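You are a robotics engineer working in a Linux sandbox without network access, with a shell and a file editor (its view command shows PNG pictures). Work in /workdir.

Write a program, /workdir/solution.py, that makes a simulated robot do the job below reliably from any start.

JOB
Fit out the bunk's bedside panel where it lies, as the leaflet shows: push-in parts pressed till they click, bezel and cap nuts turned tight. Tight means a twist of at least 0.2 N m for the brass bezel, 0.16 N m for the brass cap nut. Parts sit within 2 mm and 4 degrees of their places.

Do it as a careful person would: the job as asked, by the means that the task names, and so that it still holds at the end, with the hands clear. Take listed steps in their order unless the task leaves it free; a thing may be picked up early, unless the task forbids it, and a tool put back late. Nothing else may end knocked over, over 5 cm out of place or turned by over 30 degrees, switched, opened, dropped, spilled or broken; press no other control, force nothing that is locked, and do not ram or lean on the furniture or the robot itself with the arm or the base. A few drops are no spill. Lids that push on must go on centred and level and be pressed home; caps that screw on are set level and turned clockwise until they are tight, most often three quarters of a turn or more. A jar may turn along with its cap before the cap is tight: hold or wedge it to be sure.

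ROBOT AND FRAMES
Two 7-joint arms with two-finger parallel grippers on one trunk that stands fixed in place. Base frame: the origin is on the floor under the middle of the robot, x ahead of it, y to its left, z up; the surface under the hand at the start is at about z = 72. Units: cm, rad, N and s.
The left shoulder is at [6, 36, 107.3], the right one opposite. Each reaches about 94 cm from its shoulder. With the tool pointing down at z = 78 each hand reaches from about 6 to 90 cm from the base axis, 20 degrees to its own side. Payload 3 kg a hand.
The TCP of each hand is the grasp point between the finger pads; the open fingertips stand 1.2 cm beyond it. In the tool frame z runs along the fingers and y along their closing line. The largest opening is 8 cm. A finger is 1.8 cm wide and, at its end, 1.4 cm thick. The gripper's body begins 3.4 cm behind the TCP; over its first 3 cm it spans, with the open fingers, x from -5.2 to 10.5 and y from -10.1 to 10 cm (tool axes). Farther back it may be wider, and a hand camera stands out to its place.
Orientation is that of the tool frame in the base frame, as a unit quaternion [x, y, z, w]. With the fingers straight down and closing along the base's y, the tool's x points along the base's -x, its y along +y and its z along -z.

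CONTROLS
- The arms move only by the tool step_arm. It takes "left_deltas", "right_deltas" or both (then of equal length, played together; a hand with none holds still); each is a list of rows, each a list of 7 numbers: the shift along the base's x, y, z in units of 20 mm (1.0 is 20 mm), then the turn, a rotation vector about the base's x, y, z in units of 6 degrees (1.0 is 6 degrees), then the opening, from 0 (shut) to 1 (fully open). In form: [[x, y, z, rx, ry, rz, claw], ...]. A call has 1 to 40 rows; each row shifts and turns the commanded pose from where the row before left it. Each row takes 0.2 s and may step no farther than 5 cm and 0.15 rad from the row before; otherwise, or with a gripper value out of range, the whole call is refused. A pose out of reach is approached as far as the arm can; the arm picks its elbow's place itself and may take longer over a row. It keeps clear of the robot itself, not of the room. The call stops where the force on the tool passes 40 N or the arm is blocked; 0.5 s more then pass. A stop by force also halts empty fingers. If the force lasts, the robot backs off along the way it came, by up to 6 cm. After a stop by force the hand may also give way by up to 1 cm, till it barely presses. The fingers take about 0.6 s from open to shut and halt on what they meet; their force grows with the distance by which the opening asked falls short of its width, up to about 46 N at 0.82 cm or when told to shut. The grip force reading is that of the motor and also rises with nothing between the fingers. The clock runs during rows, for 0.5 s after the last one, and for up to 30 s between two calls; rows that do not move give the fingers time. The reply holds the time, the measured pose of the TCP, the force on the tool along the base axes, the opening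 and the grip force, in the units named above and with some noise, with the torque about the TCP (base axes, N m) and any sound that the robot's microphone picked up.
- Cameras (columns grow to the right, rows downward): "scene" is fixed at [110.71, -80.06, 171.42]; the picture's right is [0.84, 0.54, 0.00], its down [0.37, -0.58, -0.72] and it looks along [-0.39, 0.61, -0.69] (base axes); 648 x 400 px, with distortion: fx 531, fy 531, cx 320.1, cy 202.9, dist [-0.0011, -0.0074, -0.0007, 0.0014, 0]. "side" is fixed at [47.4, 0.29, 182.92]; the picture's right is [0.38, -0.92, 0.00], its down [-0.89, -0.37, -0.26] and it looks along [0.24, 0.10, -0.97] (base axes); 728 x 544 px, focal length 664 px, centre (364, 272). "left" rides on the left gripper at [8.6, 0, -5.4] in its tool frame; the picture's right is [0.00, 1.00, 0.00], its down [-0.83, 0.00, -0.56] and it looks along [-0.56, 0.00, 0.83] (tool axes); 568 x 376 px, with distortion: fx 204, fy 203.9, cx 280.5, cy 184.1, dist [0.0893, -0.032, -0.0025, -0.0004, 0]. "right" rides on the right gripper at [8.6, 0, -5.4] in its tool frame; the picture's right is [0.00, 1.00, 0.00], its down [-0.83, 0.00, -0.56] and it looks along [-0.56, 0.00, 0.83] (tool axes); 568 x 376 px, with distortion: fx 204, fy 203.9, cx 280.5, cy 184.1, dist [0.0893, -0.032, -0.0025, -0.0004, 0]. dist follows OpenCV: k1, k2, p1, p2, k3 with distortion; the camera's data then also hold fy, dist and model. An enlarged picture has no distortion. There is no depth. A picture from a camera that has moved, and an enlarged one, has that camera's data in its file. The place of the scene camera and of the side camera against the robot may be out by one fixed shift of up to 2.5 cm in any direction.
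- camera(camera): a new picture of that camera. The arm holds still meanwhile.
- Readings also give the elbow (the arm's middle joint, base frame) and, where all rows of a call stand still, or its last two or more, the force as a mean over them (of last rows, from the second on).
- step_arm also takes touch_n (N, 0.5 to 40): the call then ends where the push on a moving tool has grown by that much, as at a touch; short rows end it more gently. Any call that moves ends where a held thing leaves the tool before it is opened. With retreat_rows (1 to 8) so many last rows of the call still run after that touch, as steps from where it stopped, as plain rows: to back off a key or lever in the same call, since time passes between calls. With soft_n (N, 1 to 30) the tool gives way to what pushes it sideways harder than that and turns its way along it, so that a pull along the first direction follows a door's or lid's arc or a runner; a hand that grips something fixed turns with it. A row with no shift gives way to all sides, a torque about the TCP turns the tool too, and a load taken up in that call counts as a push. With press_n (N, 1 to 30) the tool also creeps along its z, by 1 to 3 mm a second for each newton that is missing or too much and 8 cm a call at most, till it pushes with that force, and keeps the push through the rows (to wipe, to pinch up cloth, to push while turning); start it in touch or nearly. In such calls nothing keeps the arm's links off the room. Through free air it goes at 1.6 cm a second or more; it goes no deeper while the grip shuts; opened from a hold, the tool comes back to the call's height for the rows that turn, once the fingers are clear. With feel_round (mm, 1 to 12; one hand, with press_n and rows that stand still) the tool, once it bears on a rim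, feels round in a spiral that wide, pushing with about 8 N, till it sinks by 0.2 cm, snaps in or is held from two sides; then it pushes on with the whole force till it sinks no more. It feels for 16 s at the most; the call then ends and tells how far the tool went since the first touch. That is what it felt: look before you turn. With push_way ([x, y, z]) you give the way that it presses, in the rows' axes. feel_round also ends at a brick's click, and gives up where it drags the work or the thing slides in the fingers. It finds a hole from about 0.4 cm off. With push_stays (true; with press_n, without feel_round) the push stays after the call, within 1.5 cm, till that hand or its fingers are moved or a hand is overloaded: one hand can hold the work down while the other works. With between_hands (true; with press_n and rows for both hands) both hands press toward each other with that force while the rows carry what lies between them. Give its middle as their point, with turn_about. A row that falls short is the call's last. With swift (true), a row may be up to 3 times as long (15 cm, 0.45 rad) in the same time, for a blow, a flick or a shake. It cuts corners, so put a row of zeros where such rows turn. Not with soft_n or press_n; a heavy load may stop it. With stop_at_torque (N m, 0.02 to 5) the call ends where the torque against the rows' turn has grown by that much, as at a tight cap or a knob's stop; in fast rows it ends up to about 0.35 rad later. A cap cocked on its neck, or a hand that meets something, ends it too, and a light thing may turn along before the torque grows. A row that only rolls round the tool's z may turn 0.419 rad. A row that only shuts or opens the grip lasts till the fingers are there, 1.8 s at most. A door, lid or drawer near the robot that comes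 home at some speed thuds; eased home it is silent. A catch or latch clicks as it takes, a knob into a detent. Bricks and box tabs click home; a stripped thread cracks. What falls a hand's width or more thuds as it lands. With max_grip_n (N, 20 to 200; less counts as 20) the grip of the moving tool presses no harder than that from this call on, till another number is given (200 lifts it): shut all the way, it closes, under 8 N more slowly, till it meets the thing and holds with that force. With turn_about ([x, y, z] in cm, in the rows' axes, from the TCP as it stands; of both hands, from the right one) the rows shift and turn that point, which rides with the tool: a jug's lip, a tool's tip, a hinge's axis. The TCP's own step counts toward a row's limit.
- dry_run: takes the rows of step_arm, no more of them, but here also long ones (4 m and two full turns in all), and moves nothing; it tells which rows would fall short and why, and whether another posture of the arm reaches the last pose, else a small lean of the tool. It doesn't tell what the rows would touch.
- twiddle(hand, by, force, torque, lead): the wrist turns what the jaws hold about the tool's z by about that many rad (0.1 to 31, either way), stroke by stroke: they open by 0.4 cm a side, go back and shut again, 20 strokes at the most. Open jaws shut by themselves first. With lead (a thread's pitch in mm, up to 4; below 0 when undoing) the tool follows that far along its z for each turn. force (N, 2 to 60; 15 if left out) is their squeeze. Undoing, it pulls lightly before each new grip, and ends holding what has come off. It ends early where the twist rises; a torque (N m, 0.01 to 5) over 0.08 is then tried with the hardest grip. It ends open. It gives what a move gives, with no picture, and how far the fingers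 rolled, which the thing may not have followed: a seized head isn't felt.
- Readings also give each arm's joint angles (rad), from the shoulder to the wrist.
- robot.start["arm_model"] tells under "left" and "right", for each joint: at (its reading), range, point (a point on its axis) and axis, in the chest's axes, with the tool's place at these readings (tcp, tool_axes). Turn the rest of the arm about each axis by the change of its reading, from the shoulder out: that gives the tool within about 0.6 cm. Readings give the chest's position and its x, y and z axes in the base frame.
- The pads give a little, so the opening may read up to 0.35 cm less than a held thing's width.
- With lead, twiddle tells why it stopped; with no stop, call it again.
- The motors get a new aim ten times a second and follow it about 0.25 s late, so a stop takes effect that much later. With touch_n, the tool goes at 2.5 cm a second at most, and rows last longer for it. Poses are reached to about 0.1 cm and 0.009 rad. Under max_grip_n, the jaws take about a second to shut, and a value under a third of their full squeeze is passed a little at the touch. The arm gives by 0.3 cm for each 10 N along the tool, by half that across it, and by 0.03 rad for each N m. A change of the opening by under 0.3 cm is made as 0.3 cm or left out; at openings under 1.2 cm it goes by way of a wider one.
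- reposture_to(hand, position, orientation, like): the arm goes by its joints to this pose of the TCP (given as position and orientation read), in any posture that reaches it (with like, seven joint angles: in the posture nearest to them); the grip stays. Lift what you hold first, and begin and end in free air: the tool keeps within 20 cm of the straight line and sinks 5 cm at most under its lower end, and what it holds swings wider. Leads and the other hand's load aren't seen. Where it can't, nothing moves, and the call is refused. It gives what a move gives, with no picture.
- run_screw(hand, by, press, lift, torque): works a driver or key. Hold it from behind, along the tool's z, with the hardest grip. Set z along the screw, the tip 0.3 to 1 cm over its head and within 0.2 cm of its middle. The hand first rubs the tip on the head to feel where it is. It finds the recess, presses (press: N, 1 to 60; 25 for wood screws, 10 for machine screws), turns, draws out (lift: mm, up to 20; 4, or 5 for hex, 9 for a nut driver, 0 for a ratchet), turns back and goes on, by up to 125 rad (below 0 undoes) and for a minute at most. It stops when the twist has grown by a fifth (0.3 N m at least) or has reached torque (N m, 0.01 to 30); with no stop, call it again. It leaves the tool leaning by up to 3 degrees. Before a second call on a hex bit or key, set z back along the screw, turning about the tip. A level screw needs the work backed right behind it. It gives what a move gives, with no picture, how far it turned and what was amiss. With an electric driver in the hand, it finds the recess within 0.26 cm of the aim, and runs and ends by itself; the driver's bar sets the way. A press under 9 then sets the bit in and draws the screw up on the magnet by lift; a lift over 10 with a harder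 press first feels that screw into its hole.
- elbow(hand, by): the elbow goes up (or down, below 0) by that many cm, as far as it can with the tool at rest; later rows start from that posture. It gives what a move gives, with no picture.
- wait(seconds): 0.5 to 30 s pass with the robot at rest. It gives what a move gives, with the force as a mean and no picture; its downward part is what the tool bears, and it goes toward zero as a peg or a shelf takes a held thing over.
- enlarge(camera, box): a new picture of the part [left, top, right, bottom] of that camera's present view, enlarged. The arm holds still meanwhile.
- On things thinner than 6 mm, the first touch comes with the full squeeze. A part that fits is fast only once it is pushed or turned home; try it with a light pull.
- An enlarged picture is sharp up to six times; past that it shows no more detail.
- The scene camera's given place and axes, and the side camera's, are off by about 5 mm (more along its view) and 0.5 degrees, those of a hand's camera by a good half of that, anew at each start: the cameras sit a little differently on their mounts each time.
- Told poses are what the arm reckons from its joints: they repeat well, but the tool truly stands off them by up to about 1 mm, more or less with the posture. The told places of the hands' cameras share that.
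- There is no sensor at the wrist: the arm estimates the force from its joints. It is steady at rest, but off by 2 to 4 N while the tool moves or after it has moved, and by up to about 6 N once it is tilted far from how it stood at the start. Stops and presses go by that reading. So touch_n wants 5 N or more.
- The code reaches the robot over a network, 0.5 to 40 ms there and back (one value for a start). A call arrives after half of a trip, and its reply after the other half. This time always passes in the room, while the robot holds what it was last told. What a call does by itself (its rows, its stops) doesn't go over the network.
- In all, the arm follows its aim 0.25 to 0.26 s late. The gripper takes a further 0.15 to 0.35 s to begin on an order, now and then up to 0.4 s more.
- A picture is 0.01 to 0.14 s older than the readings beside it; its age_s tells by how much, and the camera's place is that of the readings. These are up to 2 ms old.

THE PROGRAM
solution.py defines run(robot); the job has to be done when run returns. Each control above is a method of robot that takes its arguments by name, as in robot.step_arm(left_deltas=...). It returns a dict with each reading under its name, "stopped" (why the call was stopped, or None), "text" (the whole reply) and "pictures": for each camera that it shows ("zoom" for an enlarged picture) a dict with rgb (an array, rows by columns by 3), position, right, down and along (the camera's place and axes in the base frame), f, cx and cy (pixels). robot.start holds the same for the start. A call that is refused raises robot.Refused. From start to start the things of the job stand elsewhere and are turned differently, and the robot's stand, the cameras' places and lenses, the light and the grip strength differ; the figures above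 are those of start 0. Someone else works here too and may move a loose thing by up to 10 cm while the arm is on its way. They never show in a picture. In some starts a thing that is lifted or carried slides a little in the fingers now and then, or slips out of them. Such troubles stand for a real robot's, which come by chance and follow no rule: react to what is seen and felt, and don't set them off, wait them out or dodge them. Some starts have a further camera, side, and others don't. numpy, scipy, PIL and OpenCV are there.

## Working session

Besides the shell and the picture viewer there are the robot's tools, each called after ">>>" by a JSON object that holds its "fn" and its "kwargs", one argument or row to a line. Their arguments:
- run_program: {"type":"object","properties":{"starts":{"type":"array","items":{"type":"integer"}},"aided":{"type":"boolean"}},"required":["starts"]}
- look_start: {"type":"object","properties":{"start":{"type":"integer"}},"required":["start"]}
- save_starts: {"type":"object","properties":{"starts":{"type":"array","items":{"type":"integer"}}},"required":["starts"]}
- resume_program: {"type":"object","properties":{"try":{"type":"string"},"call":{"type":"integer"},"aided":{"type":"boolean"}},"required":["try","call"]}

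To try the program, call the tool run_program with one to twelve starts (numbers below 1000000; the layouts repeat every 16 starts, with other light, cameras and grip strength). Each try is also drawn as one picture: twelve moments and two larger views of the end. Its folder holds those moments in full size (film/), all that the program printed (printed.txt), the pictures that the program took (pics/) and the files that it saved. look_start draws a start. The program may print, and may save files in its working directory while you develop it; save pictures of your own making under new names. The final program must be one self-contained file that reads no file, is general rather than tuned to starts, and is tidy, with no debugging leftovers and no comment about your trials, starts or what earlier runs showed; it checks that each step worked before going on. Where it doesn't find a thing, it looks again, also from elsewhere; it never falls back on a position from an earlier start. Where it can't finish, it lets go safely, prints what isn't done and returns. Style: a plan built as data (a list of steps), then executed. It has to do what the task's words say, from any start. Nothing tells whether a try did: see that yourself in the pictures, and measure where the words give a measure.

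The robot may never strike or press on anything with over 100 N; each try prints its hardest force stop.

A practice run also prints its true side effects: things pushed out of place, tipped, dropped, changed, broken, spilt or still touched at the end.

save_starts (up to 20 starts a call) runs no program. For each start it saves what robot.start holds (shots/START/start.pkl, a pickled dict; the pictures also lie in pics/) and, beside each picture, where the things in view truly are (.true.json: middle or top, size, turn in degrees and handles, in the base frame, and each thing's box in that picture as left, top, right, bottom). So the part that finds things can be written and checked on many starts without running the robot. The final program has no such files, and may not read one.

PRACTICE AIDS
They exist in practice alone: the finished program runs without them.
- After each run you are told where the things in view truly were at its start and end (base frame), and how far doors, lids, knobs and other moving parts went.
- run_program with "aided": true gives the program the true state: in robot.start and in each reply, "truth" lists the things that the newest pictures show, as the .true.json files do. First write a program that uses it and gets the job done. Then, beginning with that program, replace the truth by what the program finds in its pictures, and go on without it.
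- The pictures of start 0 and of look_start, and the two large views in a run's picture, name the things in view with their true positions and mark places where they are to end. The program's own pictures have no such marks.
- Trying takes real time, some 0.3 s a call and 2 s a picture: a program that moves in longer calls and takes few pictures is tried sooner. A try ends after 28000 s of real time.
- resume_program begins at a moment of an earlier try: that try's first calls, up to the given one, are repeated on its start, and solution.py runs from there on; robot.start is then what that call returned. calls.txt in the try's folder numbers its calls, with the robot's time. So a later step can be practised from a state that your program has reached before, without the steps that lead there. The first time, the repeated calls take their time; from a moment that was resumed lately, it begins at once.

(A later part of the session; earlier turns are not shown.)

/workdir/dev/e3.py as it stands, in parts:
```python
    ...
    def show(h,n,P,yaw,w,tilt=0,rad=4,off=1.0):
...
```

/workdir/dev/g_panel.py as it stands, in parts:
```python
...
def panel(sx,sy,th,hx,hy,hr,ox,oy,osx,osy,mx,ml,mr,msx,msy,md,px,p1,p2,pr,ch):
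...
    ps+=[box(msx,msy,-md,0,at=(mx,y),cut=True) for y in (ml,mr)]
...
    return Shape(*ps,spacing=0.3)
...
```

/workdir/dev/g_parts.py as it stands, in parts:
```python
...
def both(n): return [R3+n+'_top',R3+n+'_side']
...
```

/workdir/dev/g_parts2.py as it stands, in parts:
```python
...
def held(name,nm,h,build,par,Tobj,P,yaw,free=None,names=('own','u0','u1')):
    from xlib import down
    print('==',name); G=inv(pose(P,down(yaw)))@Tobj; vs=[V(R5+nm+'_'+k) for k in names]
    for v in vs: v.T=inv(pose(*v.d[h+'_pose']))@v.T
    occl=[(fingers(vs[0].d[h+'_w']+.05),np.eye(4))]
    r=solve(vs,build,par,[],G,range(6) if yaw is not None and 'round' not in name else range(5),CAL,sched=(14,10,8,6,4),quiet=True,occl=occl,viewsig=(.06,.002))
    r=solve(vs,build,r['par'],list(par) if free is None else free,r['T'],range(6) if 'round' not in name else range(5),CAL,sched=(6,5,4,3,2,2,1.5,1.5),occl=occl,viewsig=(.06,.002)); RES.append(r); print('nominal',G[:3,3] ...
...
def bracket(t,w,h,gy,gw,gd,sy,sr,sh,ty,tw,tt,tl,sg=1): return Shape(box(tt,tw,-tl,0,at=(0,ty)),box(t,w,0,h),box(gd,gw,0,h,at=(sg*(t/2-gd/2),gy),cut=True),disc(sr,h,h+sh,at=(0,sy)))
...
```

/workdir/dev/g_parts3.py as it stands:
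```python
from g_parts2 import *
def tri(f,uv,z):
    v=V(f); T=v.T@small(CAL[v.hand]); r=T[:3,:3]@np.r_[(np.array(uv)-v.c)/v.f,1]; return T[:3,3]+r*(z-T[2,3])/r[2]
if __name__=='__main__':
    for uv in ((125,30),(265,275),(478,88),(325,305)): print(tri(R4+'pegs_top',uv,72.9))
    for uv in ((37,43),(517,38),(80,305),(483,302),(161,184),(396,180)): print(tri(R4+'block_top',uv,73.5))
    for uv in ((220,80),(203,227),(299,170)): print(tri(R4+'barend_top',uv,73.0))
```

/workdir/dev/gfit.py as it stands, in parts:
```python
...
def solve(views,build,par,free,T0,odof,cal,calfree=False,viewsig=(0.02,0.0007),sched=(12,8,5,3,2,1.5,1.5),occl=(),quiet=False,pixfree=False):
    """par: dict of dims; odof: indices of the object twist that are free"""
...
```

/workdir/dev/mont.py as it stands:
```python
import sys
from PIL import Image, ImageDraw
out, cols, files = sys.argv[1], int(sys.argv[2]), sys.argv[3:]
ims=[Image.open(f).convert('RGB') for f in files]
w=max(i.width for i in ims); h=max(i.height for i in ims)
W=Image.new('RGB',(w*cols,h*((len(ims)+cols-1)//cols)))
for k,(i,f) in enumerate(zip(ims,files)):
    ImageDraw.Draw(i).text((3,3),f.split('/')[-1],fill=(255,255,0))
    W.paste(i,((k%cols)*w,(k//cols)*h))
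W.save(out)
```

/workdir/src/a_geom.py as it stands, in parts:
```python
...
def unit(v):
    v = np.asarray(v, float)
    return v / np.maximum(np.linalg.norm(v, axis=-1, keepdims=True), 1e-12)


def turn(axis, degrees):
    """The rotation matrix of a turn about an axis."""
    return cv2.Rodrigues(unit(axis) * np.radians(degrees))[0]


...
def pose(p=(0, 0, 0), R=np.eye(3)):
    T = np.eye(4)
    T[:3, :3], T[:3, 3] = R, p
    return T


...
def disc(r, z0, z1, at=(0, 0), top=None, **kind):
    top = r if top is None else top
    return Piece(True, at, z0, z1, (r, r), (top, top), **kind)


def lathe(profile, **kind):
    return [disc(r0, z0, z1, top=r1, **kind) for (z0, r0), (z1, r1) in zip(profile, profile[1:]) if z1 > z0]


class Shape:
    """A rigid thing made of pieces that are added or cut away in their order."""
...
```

```bash
cd /workdir/dev; cat > g_parts4.py <<'EOF'
from g_parts3 import *
def block(sx,sy,h,py,r,c): return Shape(box(sx,sy,0,h),*[p for s in(1,-1) for p in (disc(r,h-1.2,h-c,at=(0,s*py),cut=True),disc(r,h-c,h,top=r+c,at=(0,s*py),cut=True))])
go('block',[R4+'block_top',R4+'block_side'],block,dict(sx=5,sy=9.1,h=1.5,py=2.5,r=.62,c=.1),up(80.05,-23,0),[0,1,5])
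def bar(L,w,h,px,r,c): return Shape(box(L,w,0,h),*[p for s in(1,-1) for p in (disc(r,0,h-c,at=(s*px,0),cut=True),disc(r,h-c,h,top=r+c,at=(s*px,0),cut=True))])
go('bar',[R4+'bar_top',R4+'bar_side',R4+'barend_top',R4+'barend_side'],bar,dict(L=22.4,w=1.8,h=1,px=10,r=.33,c=.1),up(56.7,7.1,81),[0,1,5])
show('/tmp/a.png')
def peg(rt,zt,rs,z1,r1,z2,r2,z3,r3,z4,rh,z5,z6,r6):
    return Shape(disc(rt-.1,0,.12,top=rt,creases=False),disc(rt,.12,zt),disc(rs,zt,z1,top=r1),*lathe([(z1,r1),(z2,r2),(z3,r3)],creases=False),*lathe([(z3,r3),(z4,rh),(z5,rh),(z6,r6)]),spacing=.12)
pp=dict(rt=.6,zt=1.4,rs=.9,z1=2.2,r1=.72,z2=3.6,r2=.52,z3=5.4,r3=.48,z4=5.8,rh=1.0,z5=6.2,z6=6.6,r6=.55)
def lay(a,b):
    d=unit(np.array(b)-a); x=unit(np.cross([-d[1],d[0],0],d)); return pose(a,np.c_[x,np.cross(d,x),d])
for a,b in (([72.65,-34.55,72.9],[78.5,-31.4,73.]),([73.85,-26.1,72.9],[79.4,-29.7,73.])):
    T=lay(a,b)
    vs=[V(R4+'pegs_top'),V(R4+'pegs_side')]
    r=solve(vs,peg,pp,[],T,range(6),CAL,sched=(14,10,8,6,5),quiet=True)
    r=solve(vs,peg,pp,list(pp),r['T'],range(6),CAL,sched=(8,6,5,4,3,3,2,2,1.5)); RES.append(r); print(r['T'][:3,2])
show('/tmp/b.png',2)
EOF
python g_parts4.py
```

```text
== block
sx=5.001 sy=8.984(0.01) h=1.780(0.01) py=2.396 r=0.644 c=0.004
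pose [ 80.013 -22.984  72.   ] [0.    0.    0.142] rms 0.712 pix [-0. -0.]
== bar
L=22.402(0.03) w=1.777 h=0.992(0.01) px=10.021(0.01) r=0.339 c=0.003
pose [56.656  7.204 72.   ] [ 0.     0.    80.737] rms 0.407 pix [-0.  0.]
rt=0.598 zt=1.397 rs=0.899 z1=2.770(0.10) r1=0.635(0.01) z2=4.334(0.16) r2=0.523(0.01) z3=5.401(0.02) r3=0.537(0.01) z4=5.694(0.02) rh=1.099 z5=6.202(0.02) z6=6.601(0.02) r6=0.679(0.02)
pose [ 72.666 -34.691  72.879] [-82.923  39.249 -56.194] rms 0.577 pix [-0. -0.]
[0.872 0.487 0.053]
rt=0.574 zt=1.310(0.01) rs=0.907(0.01) z1=2.470(0.07) r1=0.579(0.01) z2=3.582(0.24) r2=0.501(0.01) z3=5.308(0.02) r3=0.450(0.30) z4=5.601(0.02) rh=1.007 z5=6.116(0.02) z6=6.529(0.02) r6=0.571(0.02)
pose [ 73.943 -26.153  72.98 ] [ -67.021   85.792 -109.285] rms 0.718 pix [-0. -0.]
[ 0.827 -0.56   0.053]
```

View /tmp/b.png

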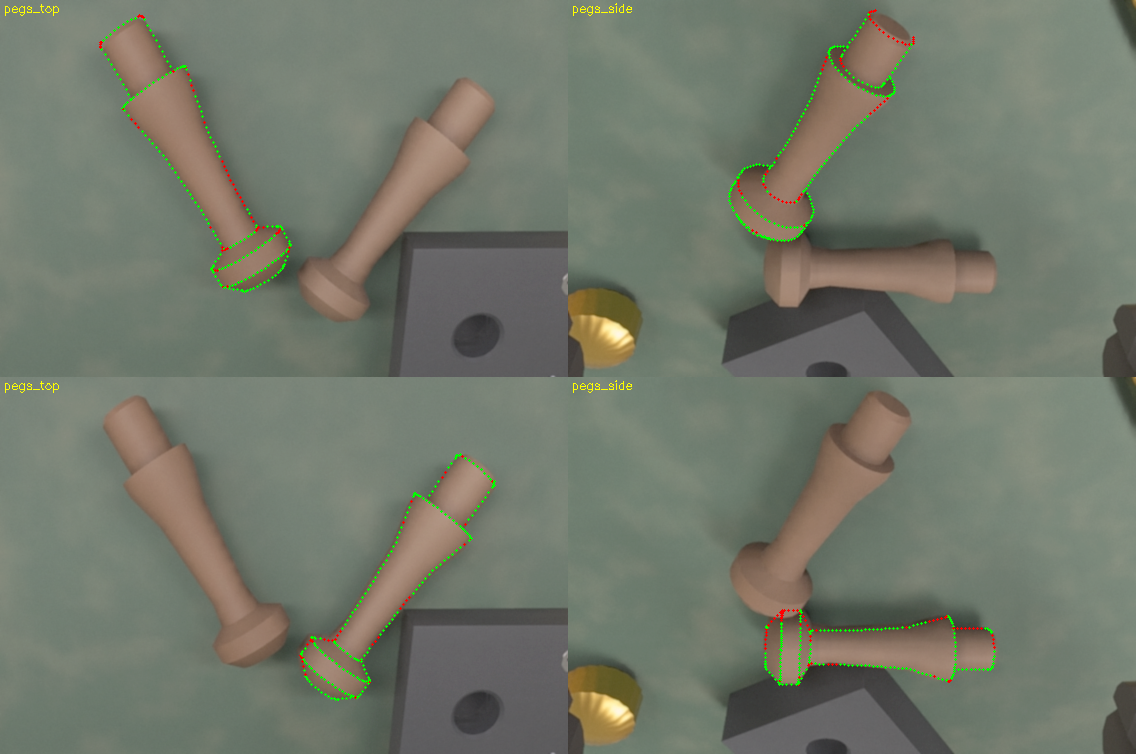

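```bash
cd /workdir/dev; cat > g_parts5.py <<'EOF'
from g_parts3 import *
def peg(rt,zt,rs,r0,r1,r2,r22,z3,r3,z4,rh,z5,z6,r6):
    return Shape(disc(rt-.1,0,.12,top=rt,creases=False),disc(rt,.12,zt),disc(rs,zt,1.8,top=r0),*lathe([(1.8,r0),(2.4,r1),(3.2,r2),(4.2,r22),(z3,r3)],creases=False),*lathe([(z3,r3),(z4,rh),(z5,rh),(z6,r6)]),spacing=.1)
pp=dict(rt=.6,zt=1.4,rs=.9,r0=.86,r1=.7,r2=.56,r22=.52,z3=5.4,r3=.53,z4=5.7,rh=1.1,z5=6.2,z6=6.6,r6=.68)
def lay(a,b):
    d=unit(np.array(b)-a); x=unit(np.cross([-d[1],d[0],0],d)); return pose(a,np.c_[x,np.cross(d,x),d])
for a,b in (([72.65,-34.55,72.9],[78.5,-31.4,73.]),([73.85,-26.1,72.9],[79.4,-29.7,73.])):
    T=lay(a,b)
    vs=[V(R4+'pegs_top'),V(R4+'pegs_side')]
    r=solve(vs,peg,pp,[],T,range(6),CAL,sched=(14,10,8,6,5,4,3),quiet=True)
    r=solve(vs,peg,pp,list(pp),r['T'],range(6),CAL,sched=(3,3,2,2,1.5)); RES.append(r); print(r['T'][:3,2])
bp=dict(t=1.8,w=6.5,h=5,gy=-2.0,gw=1.09,gd=.7,sy=2.0,sr=.3,sh=2.1,ty=-0.1,tw=3.6,tt=1.0,tl=1.3)
held('bracket','left_ledge_bracket','left',bracket,bp,up(75.9,43.5,-90,73.85),[75.96,43.52,77.57],0)
go('lb',both('left_ledge_bracket'),bracket,bp,up(75.9,43.5,-90,73.85),[0,1,2,5])
go('rb',both('right_ledge_bracket'),lambda **k:bracket(**k,sg=-1),bp,up(75.9,33.5,-90,73.85),[0,1,2,5])
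show('/tmp/b.png',3)
EOF
python g_parts5.py
```

```text
rt=0.598 zt=1.395 rs=0.895 r0=0.884(0.01) r1=0.682 r2=0.602 r22=0.526 z3=5.401(0.02) r3=0.534(0.30) z4=5.692(0.02) rh=1.099 z5=6.200(0.02) z6=6.599(0.02) r6=0.682(0.02)
pose [ 72.666 -34.692  72.887] [-16.838  86.622  28.988] rms 0.525 pix [-0. -0.]
[0.872 0.487 0.052]
rt=0.594 zt=1.382 rs=0.900 r0=0.879(0.01) r1=0.680(0.01) r2=0.596(0.01) r22=0.537 z3=5.387(0.02) r3=0.515(0.01) z4=5.677(0.02) rh=1.094 z5=6.191(0.02) z6=6.592(0.02) r6=0.681(0.02)
pose [ 73.897 -26.081  72.936] [71.622 52.449 29.869] rms 0.653 pix [-0. -0.]
[ 0.818 -0.573  0.044]
== bracket
t=1.796 w=6.461(0.02) h=4.988(0.02) gy=-1.984(0.01) gw=1.095(0.02) gd=0.694(0.01) sy=1.945(0.02) sr=0.243(0.02) sh=2.100(0.30) ty=-0.004(0.01) tw=3.600(0.02) tt=1.014 tl=1.241(0.01)
pose [-0.009 -0.061  3.733] [-126.989  126.665    0.261] rms 0.529 pix [0. 0.]
nominal [ 0.06 -0.02  3.72]
== lb
t=1.797 w=6.480(0.02) h=4.947(0.02) gy=-2.016 gw=1.093 gd=0.697(0.01) sy=2.000(0.01) sr=0.298 sh=2.203(0.02) ty=-0.161(0.06) tw=3.577(0.12) tt=1.049(0.07) tl=1.186(0.08)
pose [75.905 43.504 73.929] [  0.      0.    -89.984] rms 0.449 pix [0. 0.]
== rb
t=1.797 w=6.474(0.02) h=4.973(0.02) gy=-2.012 gw=1.085 gd=0.697(0.01) sy=2.002 sr=0.295 sh=2.021(0.02) ty=-0.071(0.03) tw=3.771(0.07) tt=1.117(0.05) tl=1.475(0.09)
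pose [75.921 33.478 73.875] [  0.      0.    -89.877] rms 0.421 pix [-0. -0.]
```

View /tmp/b.png

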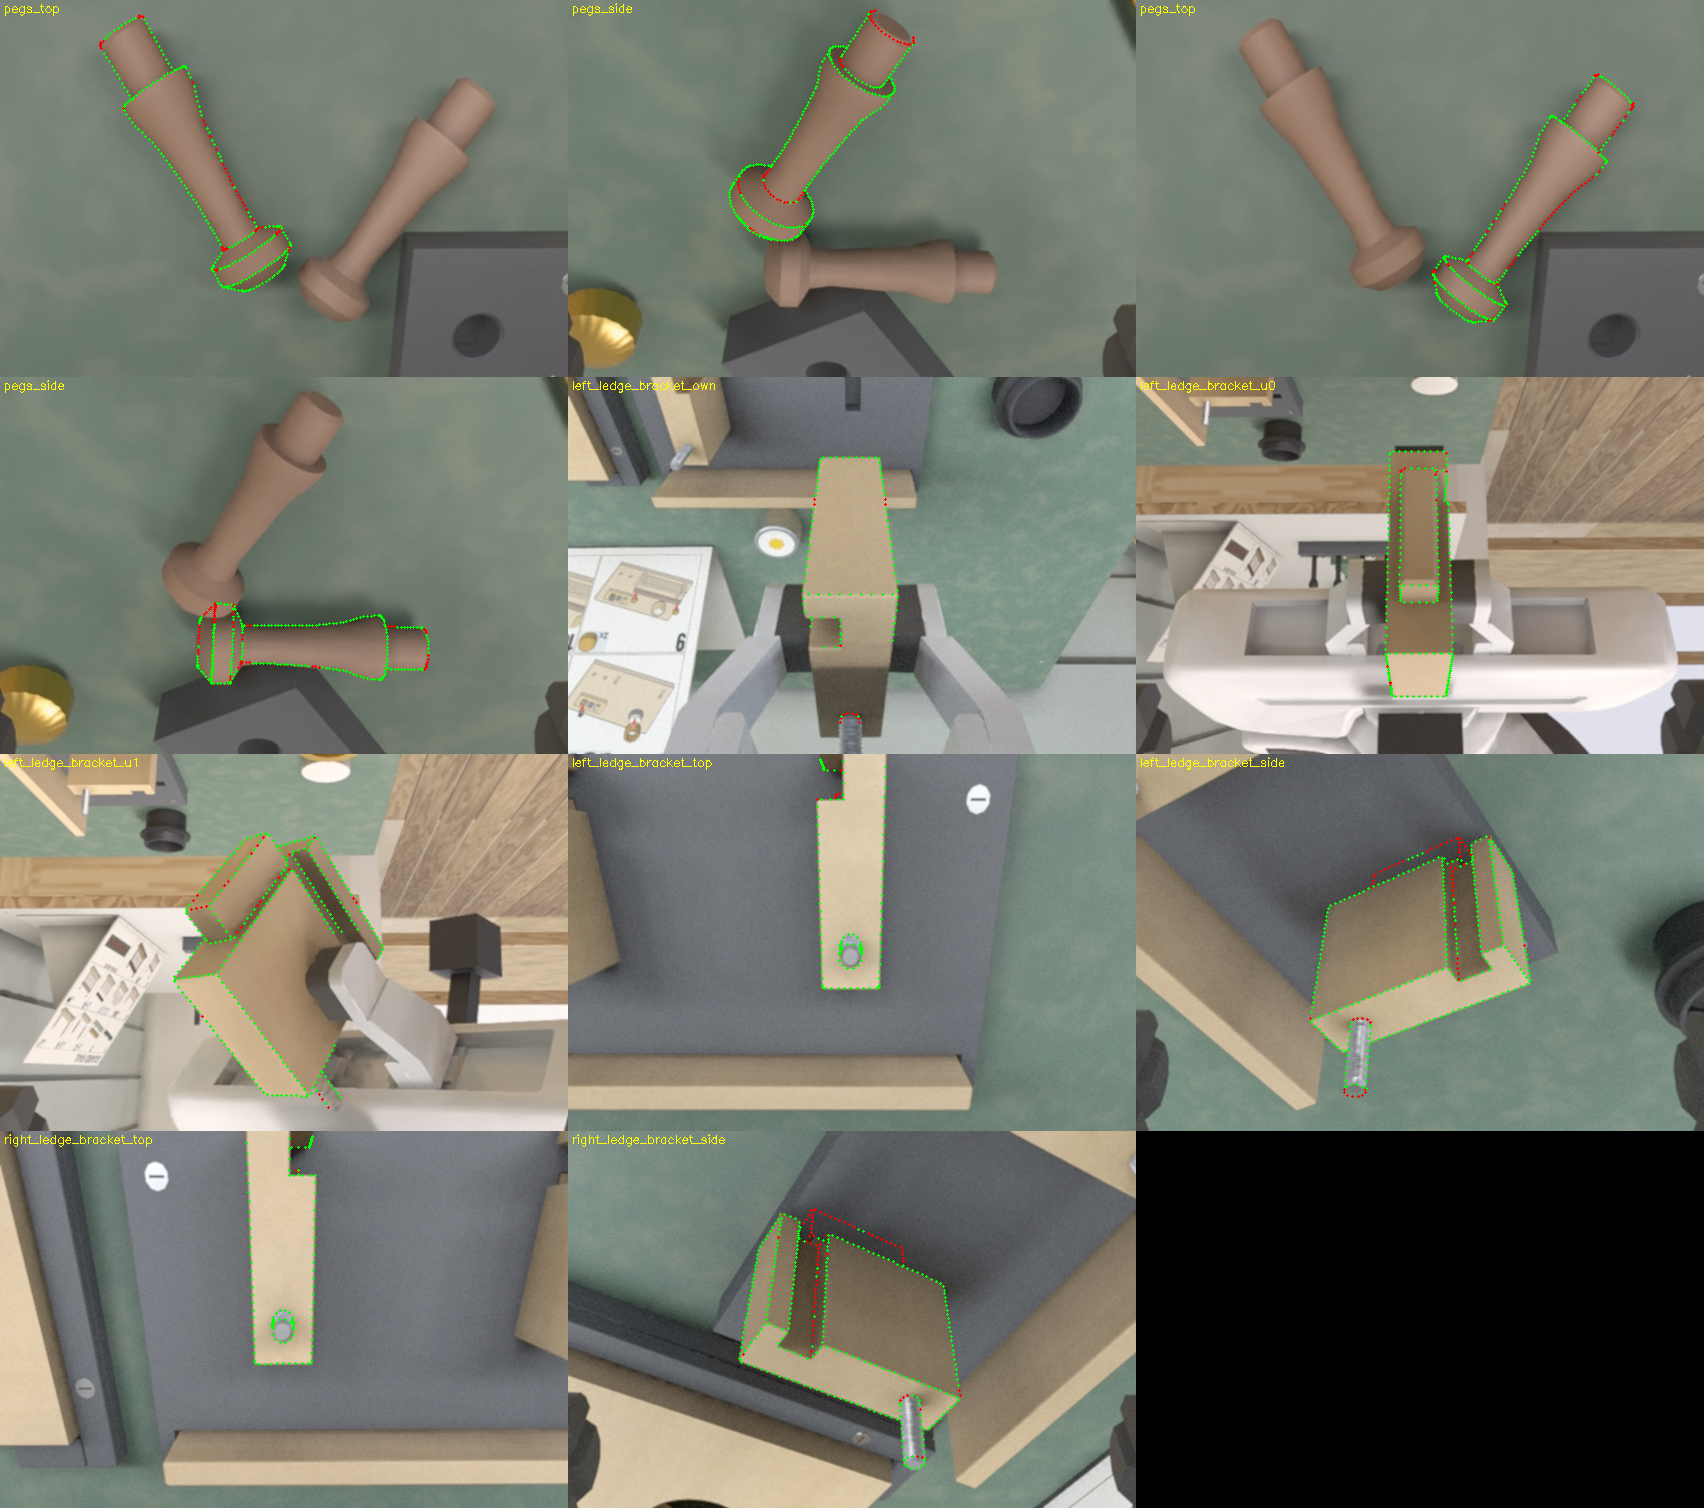

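```bash
cd /workdir; R=runs/004_start0; python dev/mont.py /tmp/m1.png 3 $R/panel_left_0.png $R/panel_left_1.png $R/panel_left_2.png $R/panel_left_3.png $R/panel_right_0.png $R/panel_right_1.png $R/panel_right_2.png $R/panel_right_3.png runs/003_start0/L_full.png; cat dev/e2.py; cat dev/g_panel.py
```

```text
def run(robot):
    x = X(robot)
    def full(h,name):
        r=x.call('enlarge', camera=h, box=[0,0,568,376]); x.keep(name, r['pictures']['zoom'],h)
    def box(h,name,b):
        r=x.call('enlarge', camera=h, box=b); x.keep(name, r['pictures']['zoom'],h)
    x.move('left',[55,45,98],down(0))
    for h,sg in (('right',-1),('left',1)):
        k=0
        for P,yaw,back,up in (((73,7,75.5),0,8,14),((73,7,75.5),-sg*60,6,14),((73,7,75.5),-sg*120,4,16),((73,7,75.5),sg*40,14,16)):
            x.look(h,P,yaw,back,up); full(h,f'panel_{h}_{k}')
            for n,Q,rad in (('hole',(78,17.5,75.5),5),('slot',(78.4,-2,75.5),5),('bl',(66,22,75.5),5),('br',(66,-2,75.5),5)):
                x.zoom(h,Q,rad,f'panel_{h}_{k}_{n}')
            k+=1
        x.move(h,[55,sg*40,98],down(0))
    # leaflet
    x.move('left',[74,12,98],down(-10,30))
    for i,(yy,zz) in enumerate(((-8,76),(2,77),(2,92),(-8,92))):
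        x.zoom('left',(95+(zz-76)*.55,yy,zz),4,f'leaflet{i}')
    full('left','leaflet_all')
    x.move('left',[55,40,98],down(0))
    # pegs, block, bar
    for n,P,rad in (('pegs',(76,-31,73),5),('block',(80,-23,73.5),4),('bar',(56.7,7,73),8),('barend',(55.2,-3,73),2.5)):
        x.look('right',P,0,3,12); x.zoom('right',P,rad,n+'_top')
        x.look('right',P,60,12,8); x.zoom('right',P,rad,n+'_side')
    for yaw in (0,-60,60):
        x.look('right',(56.7,-28.8,73),135+yaw if yaw<=0 else 195,14,6); x.zoom('right',(56.7,-28.8,73),2,f'charge_{yaw}')
    x.move('right',[60,-10,100],down(90)); x.move('right',[60,-10,100],down(0))
    for op in (8,4,1.5,0):
        x.grip('right',op,5); print(op,x.last['right_gripper_width'],x.last['right_grasp_force'])
        box('right',f'fing{op}',[280-105,290-70,280+105,290+70])
    x.grip('right',4,5)
    # the right hand seen by the left camera
    x.move('left',[60,22,100],down(-90,40))
    for yaw in (0,90,-90,45):
        x.move('right',[60,-10,100],down(yaw)); x.zoom('left',(60,-10,106),12,f'hand{yaw}')
    x.move('right',[60,-10,100],down(0)); x.zoom('left',(60,-10,101),4,'finger_side')
    x.move('right',[60,-10,100],down(90)); x.zoom('left',(60,-10,101),4,'finger_front')
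    x.move('right',[70,-36,95],down(0))
    for X_,tilt in ((84,0),(85.5,0),(86.5,0),(87.5,0),(91,20),(92,20),(93,30),(94,40)):
        p0,R_=x.pose('right'); w=Rot.from_matrix(down(0,tilt)@R_.T).as_rotvec()
        r=robot.dry_run(right_deltas=[[*((np.array([X_,-36,78])-p0)/2),*(np.degrees(w)/6),1]]); print(X_,tilt,r)
from gfit import *
def panel(sx,sy,th,hx,hy,hr,ox,oy,osx,osy,mx,ml,mr,msx,msy,md,px,p1,p2,pr,ch):
    ps=[box(sx,sy,-th,0),disc(hr,-th,-ch,at=(hx,hy),cut=True),disc(hr,-ch,0,at=(hx,hy),top=hr+ch,cut=True,creases=False),box(osx,osy,-th,0,at=(ox,oy),cut=True)]
    ps+=[box(msx,msy,-md,0,at=(mx,y),cut=True) for y in (ml,mr)]
    for y in (p1,p2): ps+=[disc(pr,-1.3,-ch,at=(px,y),cut=True),disc(pr,-ch,0,at=(px,y),top=pr+ch,cut=True,creases=False)]
    return Shape(*ps,spacing=0.3)
if __name__=='__main__':
  par=dict(sx=22,sy=36,th=1.8,hx=5,hy=10.5,hr=2.3,ox=5.5,oy=-9,osx=3.5,osy=9.4,mx=-6.8,ml=15,mr=-5,msx=3.6,msy=1.0,md=1.2,px=-6.2,p1=-10,p2=-15,pr=.62,ch=.1)
  fs=[f[:-4] for f in sorted(glob.glob('/workdir/runs/004_start0/panel_*.pkl'))]
  cal=dict(left=np.zeros(6),right=np.zeros(6))
  vs=[V(f) for f in fs if f[-1].isdigit()]
  r=solve(vs,panel,par,[],pose([72,6.5,75.2]),[0,1,2,5],cal,True,sched=(8,6,5,3,2))
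  r=solve(vs,panel,par,[k for k in par if k not in('ch','md','pr','sx','sy')],r['T'],[0,1,2,5],r['cal'],True,sched=(3,2,2,1.5))
  vs=[V(f) for f in fs]
  r=solve(vs,panel,r['par'],[k for k in par if k not in ('sx','sy')],r['T'],[0,1,2,5],r['cal'],True,sched=(4,3,2,2,1.5,1.5))
  draw(r,'/tmp/a.png',sel=['right_0','left_1','right_2_h','right_2_b'])
  pickle.dump({k:r[k] for k in('par','T','cal')},open('/tmp/p.pkl','wb'))
  for src in ('cam','tcp','mix'):
    vs=[V(f,src) for f in fs if f[-1].isdigit()]
    q=solve(vs,panel,r['par'],[],r['T'],[0,1,2,5],r['cal'],True,viewsig=(0.1,0.003),sched=(3,2,1.5,1.5))
    print(src); print(np.c_[[v.T[:3,:3]@d[:3] for v,d in zip(vs,q['vd'])],np.degrees([v.T[:3,:3]@d[3:] for v,d in zip(vs,q['vd'])])])
```

View /tmp/m1.png

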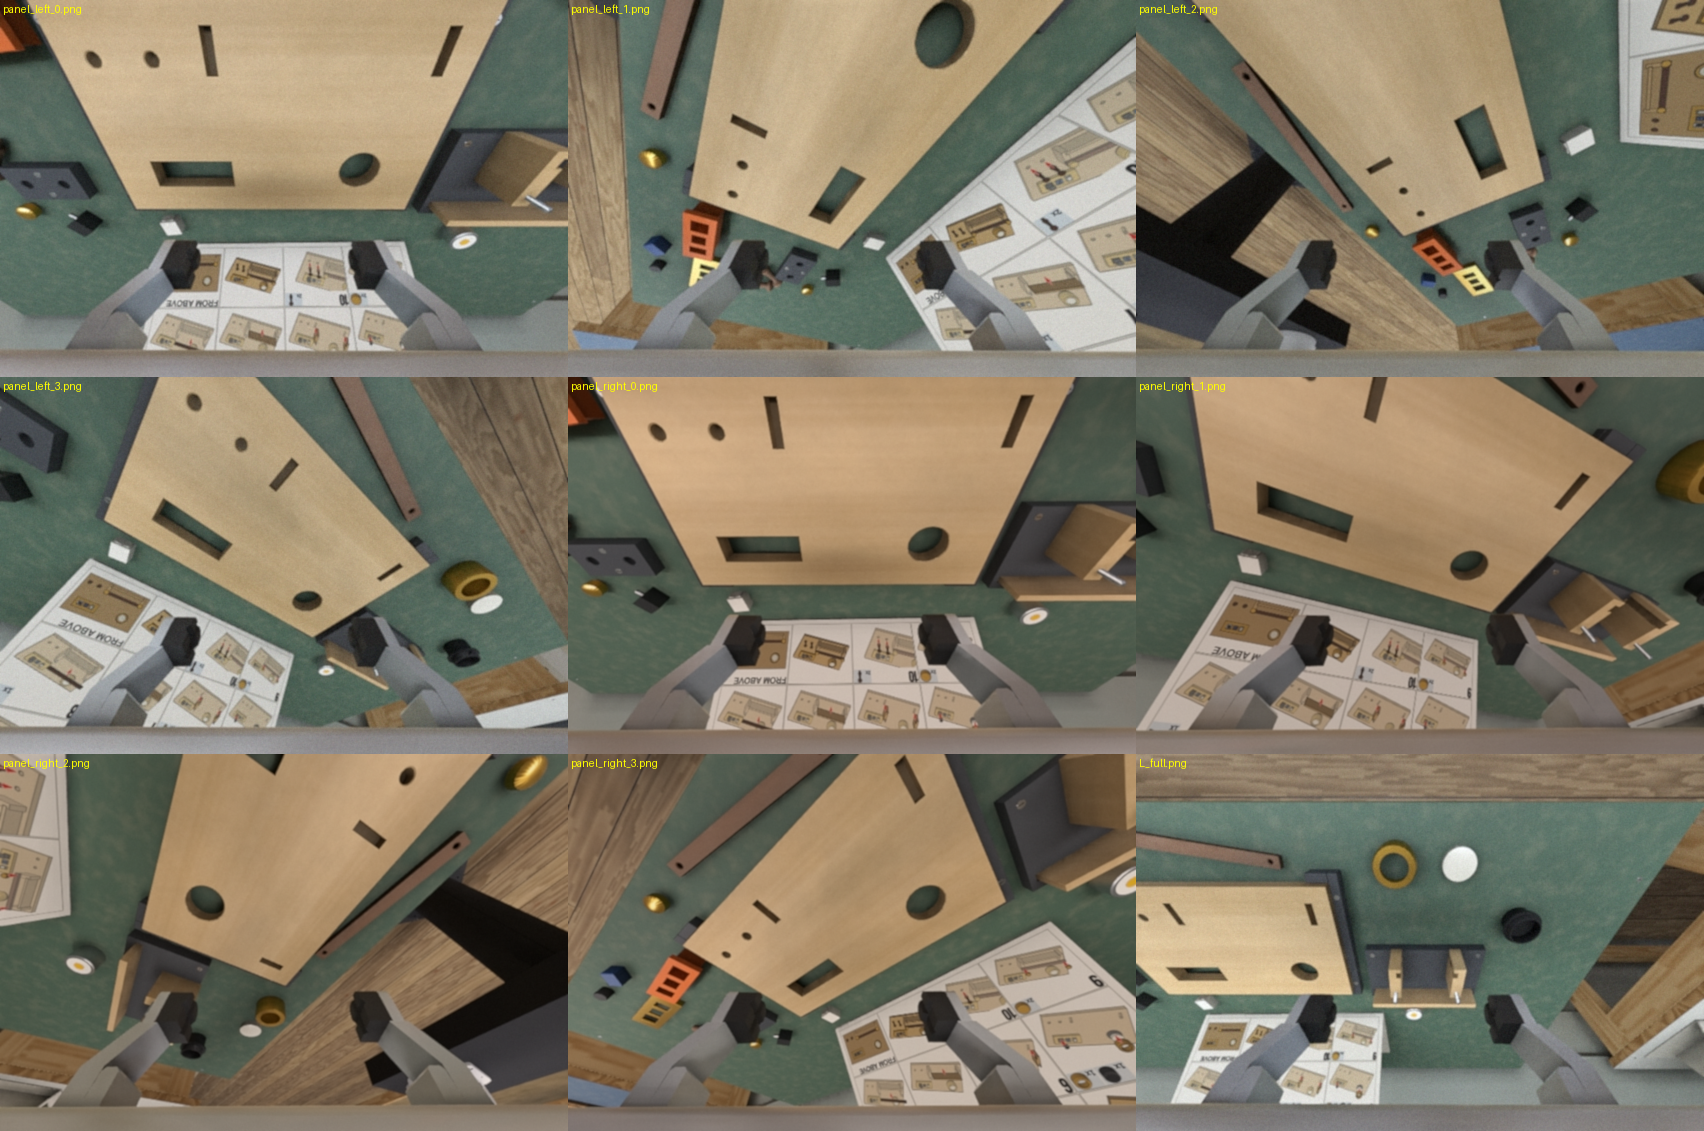

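```bash
cd /workdir/dev; cat > g_fix.py <<'EOF'
from g_parts3 import *
import g_panel
P0=pickle.load(open('cal0.pkl','rb')); print(P0)
pan=g_panel.panel(**P0['par'])
def rack(x0,x1,y0,y1,h): return Shape(box(x1-x0,y1-y0,0,h,at=((x0+x1)/2,(y0+y1)/2)))
fs=[R4+f'panel_{h}_{k}' for h in('left','right') for k in range(4)]+[R3+'L_full']+both('left_ledge_bracket')+both('right_ledge_bracket')
for uv in ((231,191),(348,191),(240,247),(340,247)): print(tri(R3+'L_full',uv,73.9))
for uv in ((171,117),(203,117),(225,238),(188,130)): print(tri(R3+'L_full',uv,74.3))
for uv in ((70,261),(247,261)): print('leaf',tri(R3+'L_full',uv,72))
for uv in ((50,47),(400,47),(562,50),(450,220)): print('table',tri(R3+'L_full',uv,72))
occ=[(pan,P0['T']),(Shape(box(1,19.3,0,5)),up(83.4,38.5,0,72.4))]+[(bracket(1.8,6.5,5,-2,1.09,.7,2,.3,2,0,3.6,1,1.4),up(75.9,y,-90,73.9)) for y in (43.5,33.5)]
go('rack',fs,rack,dict(x0=71,x1=85,y0=28,y1=49,h=1.9),up(0,0,0),[],occl=occ,pre=(2,),sched=(6,5,4,3,2,2))
show('/tmp/a.png',4)
EOF
python g_fix.py; cd ..; python - <<'EOF'
import pickle,cv2,numpy as np
from PIL import Image
a=[np.array(Image.open(f'runs/001_start0/{n}.png').convert('RGB')) for n in('panel','leftparts')]
print([x.shape for x in a])
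EOF
python dev/mont.py /tmp/m1.png 2 runs/001_start0/panel.png runs/001_start0/leftparts.png runs/001_start0/rightparts.png runs/001_start0/leaf_all.png
```

```text
{'par': {'sx': 22, 'sy': 36, 'th': 1.9, 'hx': 5, 'hy': 10.5, 'hr': 2.33, 'ox': 5.5, 'oy': -9, 'osx': 3.54, 'osy': 9.34, 'mx': -6.75, 'ml': 15, 'mr': -5, 'msx': 3.65, 'msy': 1.045, 'md': 1.4, 'px': -6.2, 'p1': -10, 'p2': -15, 'pr': 0.605, 'ch': 0.1}, 'T': array([[ 1.   , -0.001,  0.   , 71.985],
       [ 0.001,  1.   ,  0.   ,  6.493],
       [ 0.   ,  0.   ,  1.   , 75.176],
       [ 0.   ,  0.   ,  0.   ,  1.   ]]), 'cal': {'left': array([ 0.046, -0.185, -0.283, -0.001, -0.002, -0.003]), 'right': array([ 0.064,  0.043,  0.083,  0.002, -0.   ,  0.004])}}
[71.803 28.585 73.9  ]
[71.754 48.387 73.9  ]
[86.791 28.651 73.9  ]
[86.72  49.804 73.9  ]
[59.158 22.29  74.3  ]
[59.151 26.517 74.3  ]
[83.412 26.031 74.3  ]
[60.936 24.1   74.3  ]
leaf [ 94.845 -13.64   72.   ]
leaf [94.688 29.297 72.   ]
table [51.491  9.014 72.   ]
table [51.438 50.964 72.   ]
table [51.714 70.56  72.   ]
table [80.578 71.388 72.   ]
== rack
x0=71.496(0.03) x1=84.970(0.03) y0=27.982(0.01) y1=48.999(0.02) h=1.873(0.02)
pose [ 0.  0. 72.] [0. 0. 0.] rms 0.443 pix [-0. -0.]
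[(544, 728, 3), (544, 728, 3)]
```

View /tmp/m1.png

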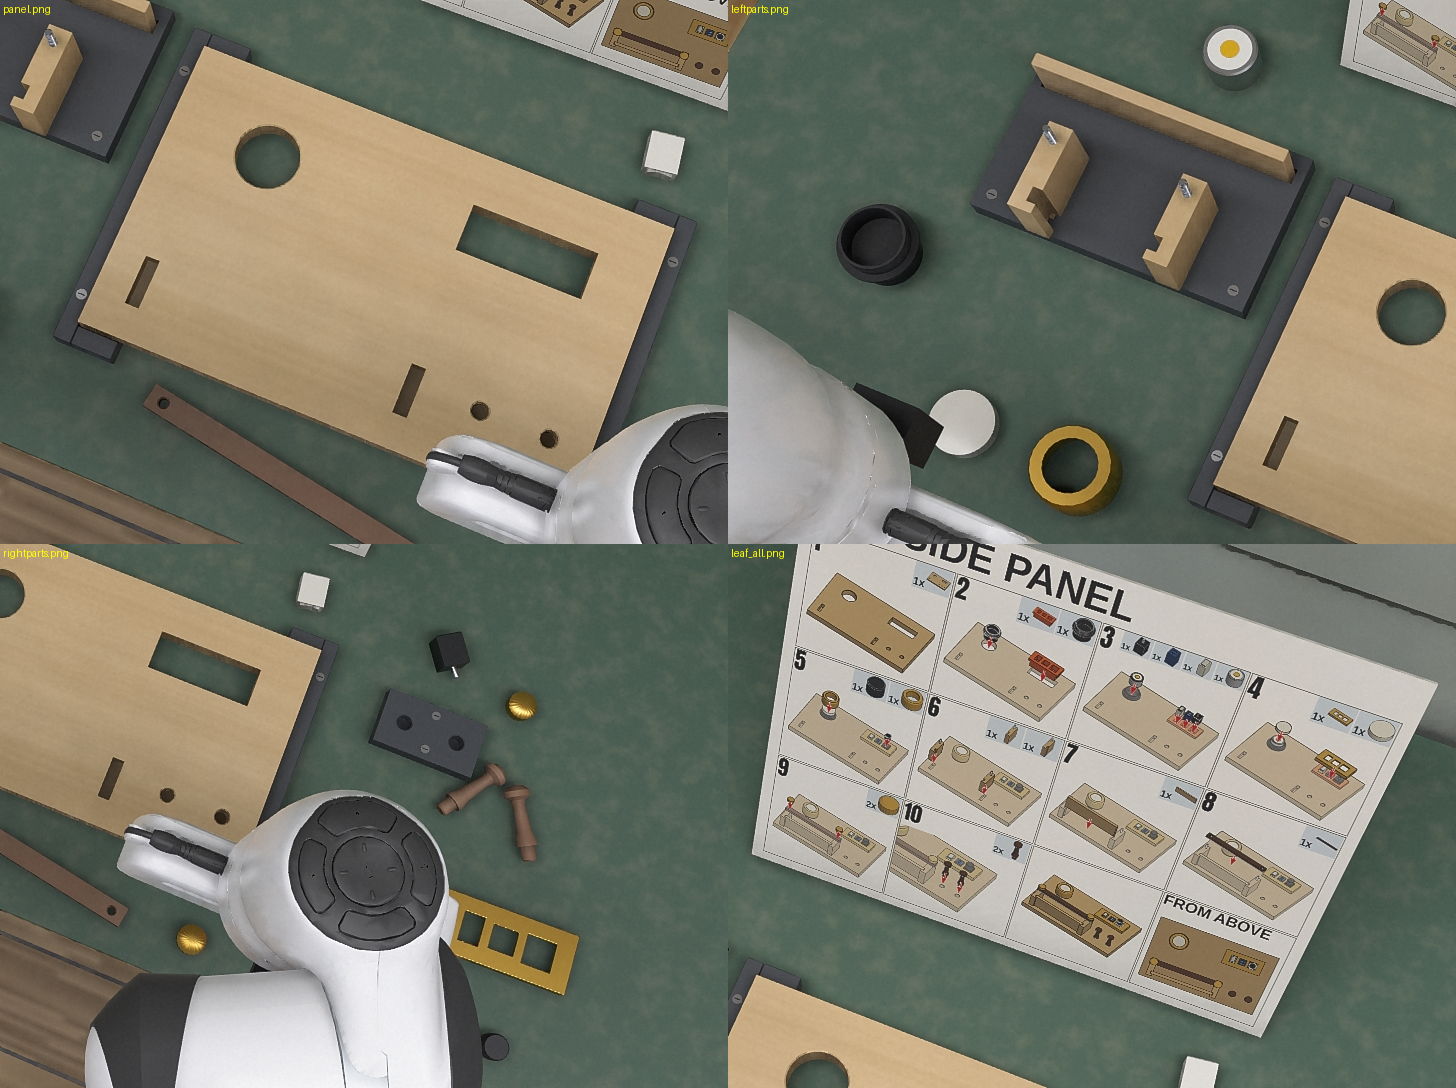

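```bash
cd /workdir/dev; cat > g_fix2.py <<'EOF'
from g_parts3 import *
import g_panel, json
P0=pickle.load(open('cal0.pkl','rb'))
pan=g_panel.panel(**P0['par'])
def jig(xo,yo,h,yi,h2): return Shape(*[p for s in(1,-1) for p in (box(2*xo,yo-18,0,h,at=(0,s*(18+yo)/2)),box(2*xo,18-yi,0,h2,at=(0,s*(18+yi)/2)))])
fs=[R4+f'panel_{h}_{k}' for h in('left','right') for k in range(4)]+[R3+'L_full']+both('right_ledge_bracket')+[R4+'leaflet_all']
occ=[(pan,P0['T'])]
go('jig',fs,jig,dict(xo=12.5,yo=19.5,h=2.3,yi=15.3,h2=2.2),up(72,6.5,0),[],occl=occ,pre=(2,),sched=(6,5,4,3,2,2))
def leaf(w,h): return Shape(box(0.05,w,0,h),spacing=1)
go('leaf',[R4+f'panel_{h}_{k}' for h in('left','right') for k in range(4)]+[R3+'L_full',R4+'leaflet_all'],leaf,dict(w=42.5,h=30),pose([94.7,7.8,72],turn(Y,30)),[0,1,4,5],pre=(10,8,6),sched=(10,8,6,5,4,3,2,2))
show('/tmp/a.png',4)
EOF
python g_fix2.py
```

```text
== jig
xo=12.529(0.01) yo=19.376(0.01) h=1.830(0.01) yi=15.422(0.02) h2=1.825(0.03)
pose [72.   6.5 72. ] [0. 0. 0.] rms 0.875 pix [ 0. -0.]
== leaf
w=42.517(0.07) h=30.174(0.14)
pose [93.942  8.496 72.   ] [-0.281 28.24   1.035] rms 0.488 pix [-0.  0.]
```

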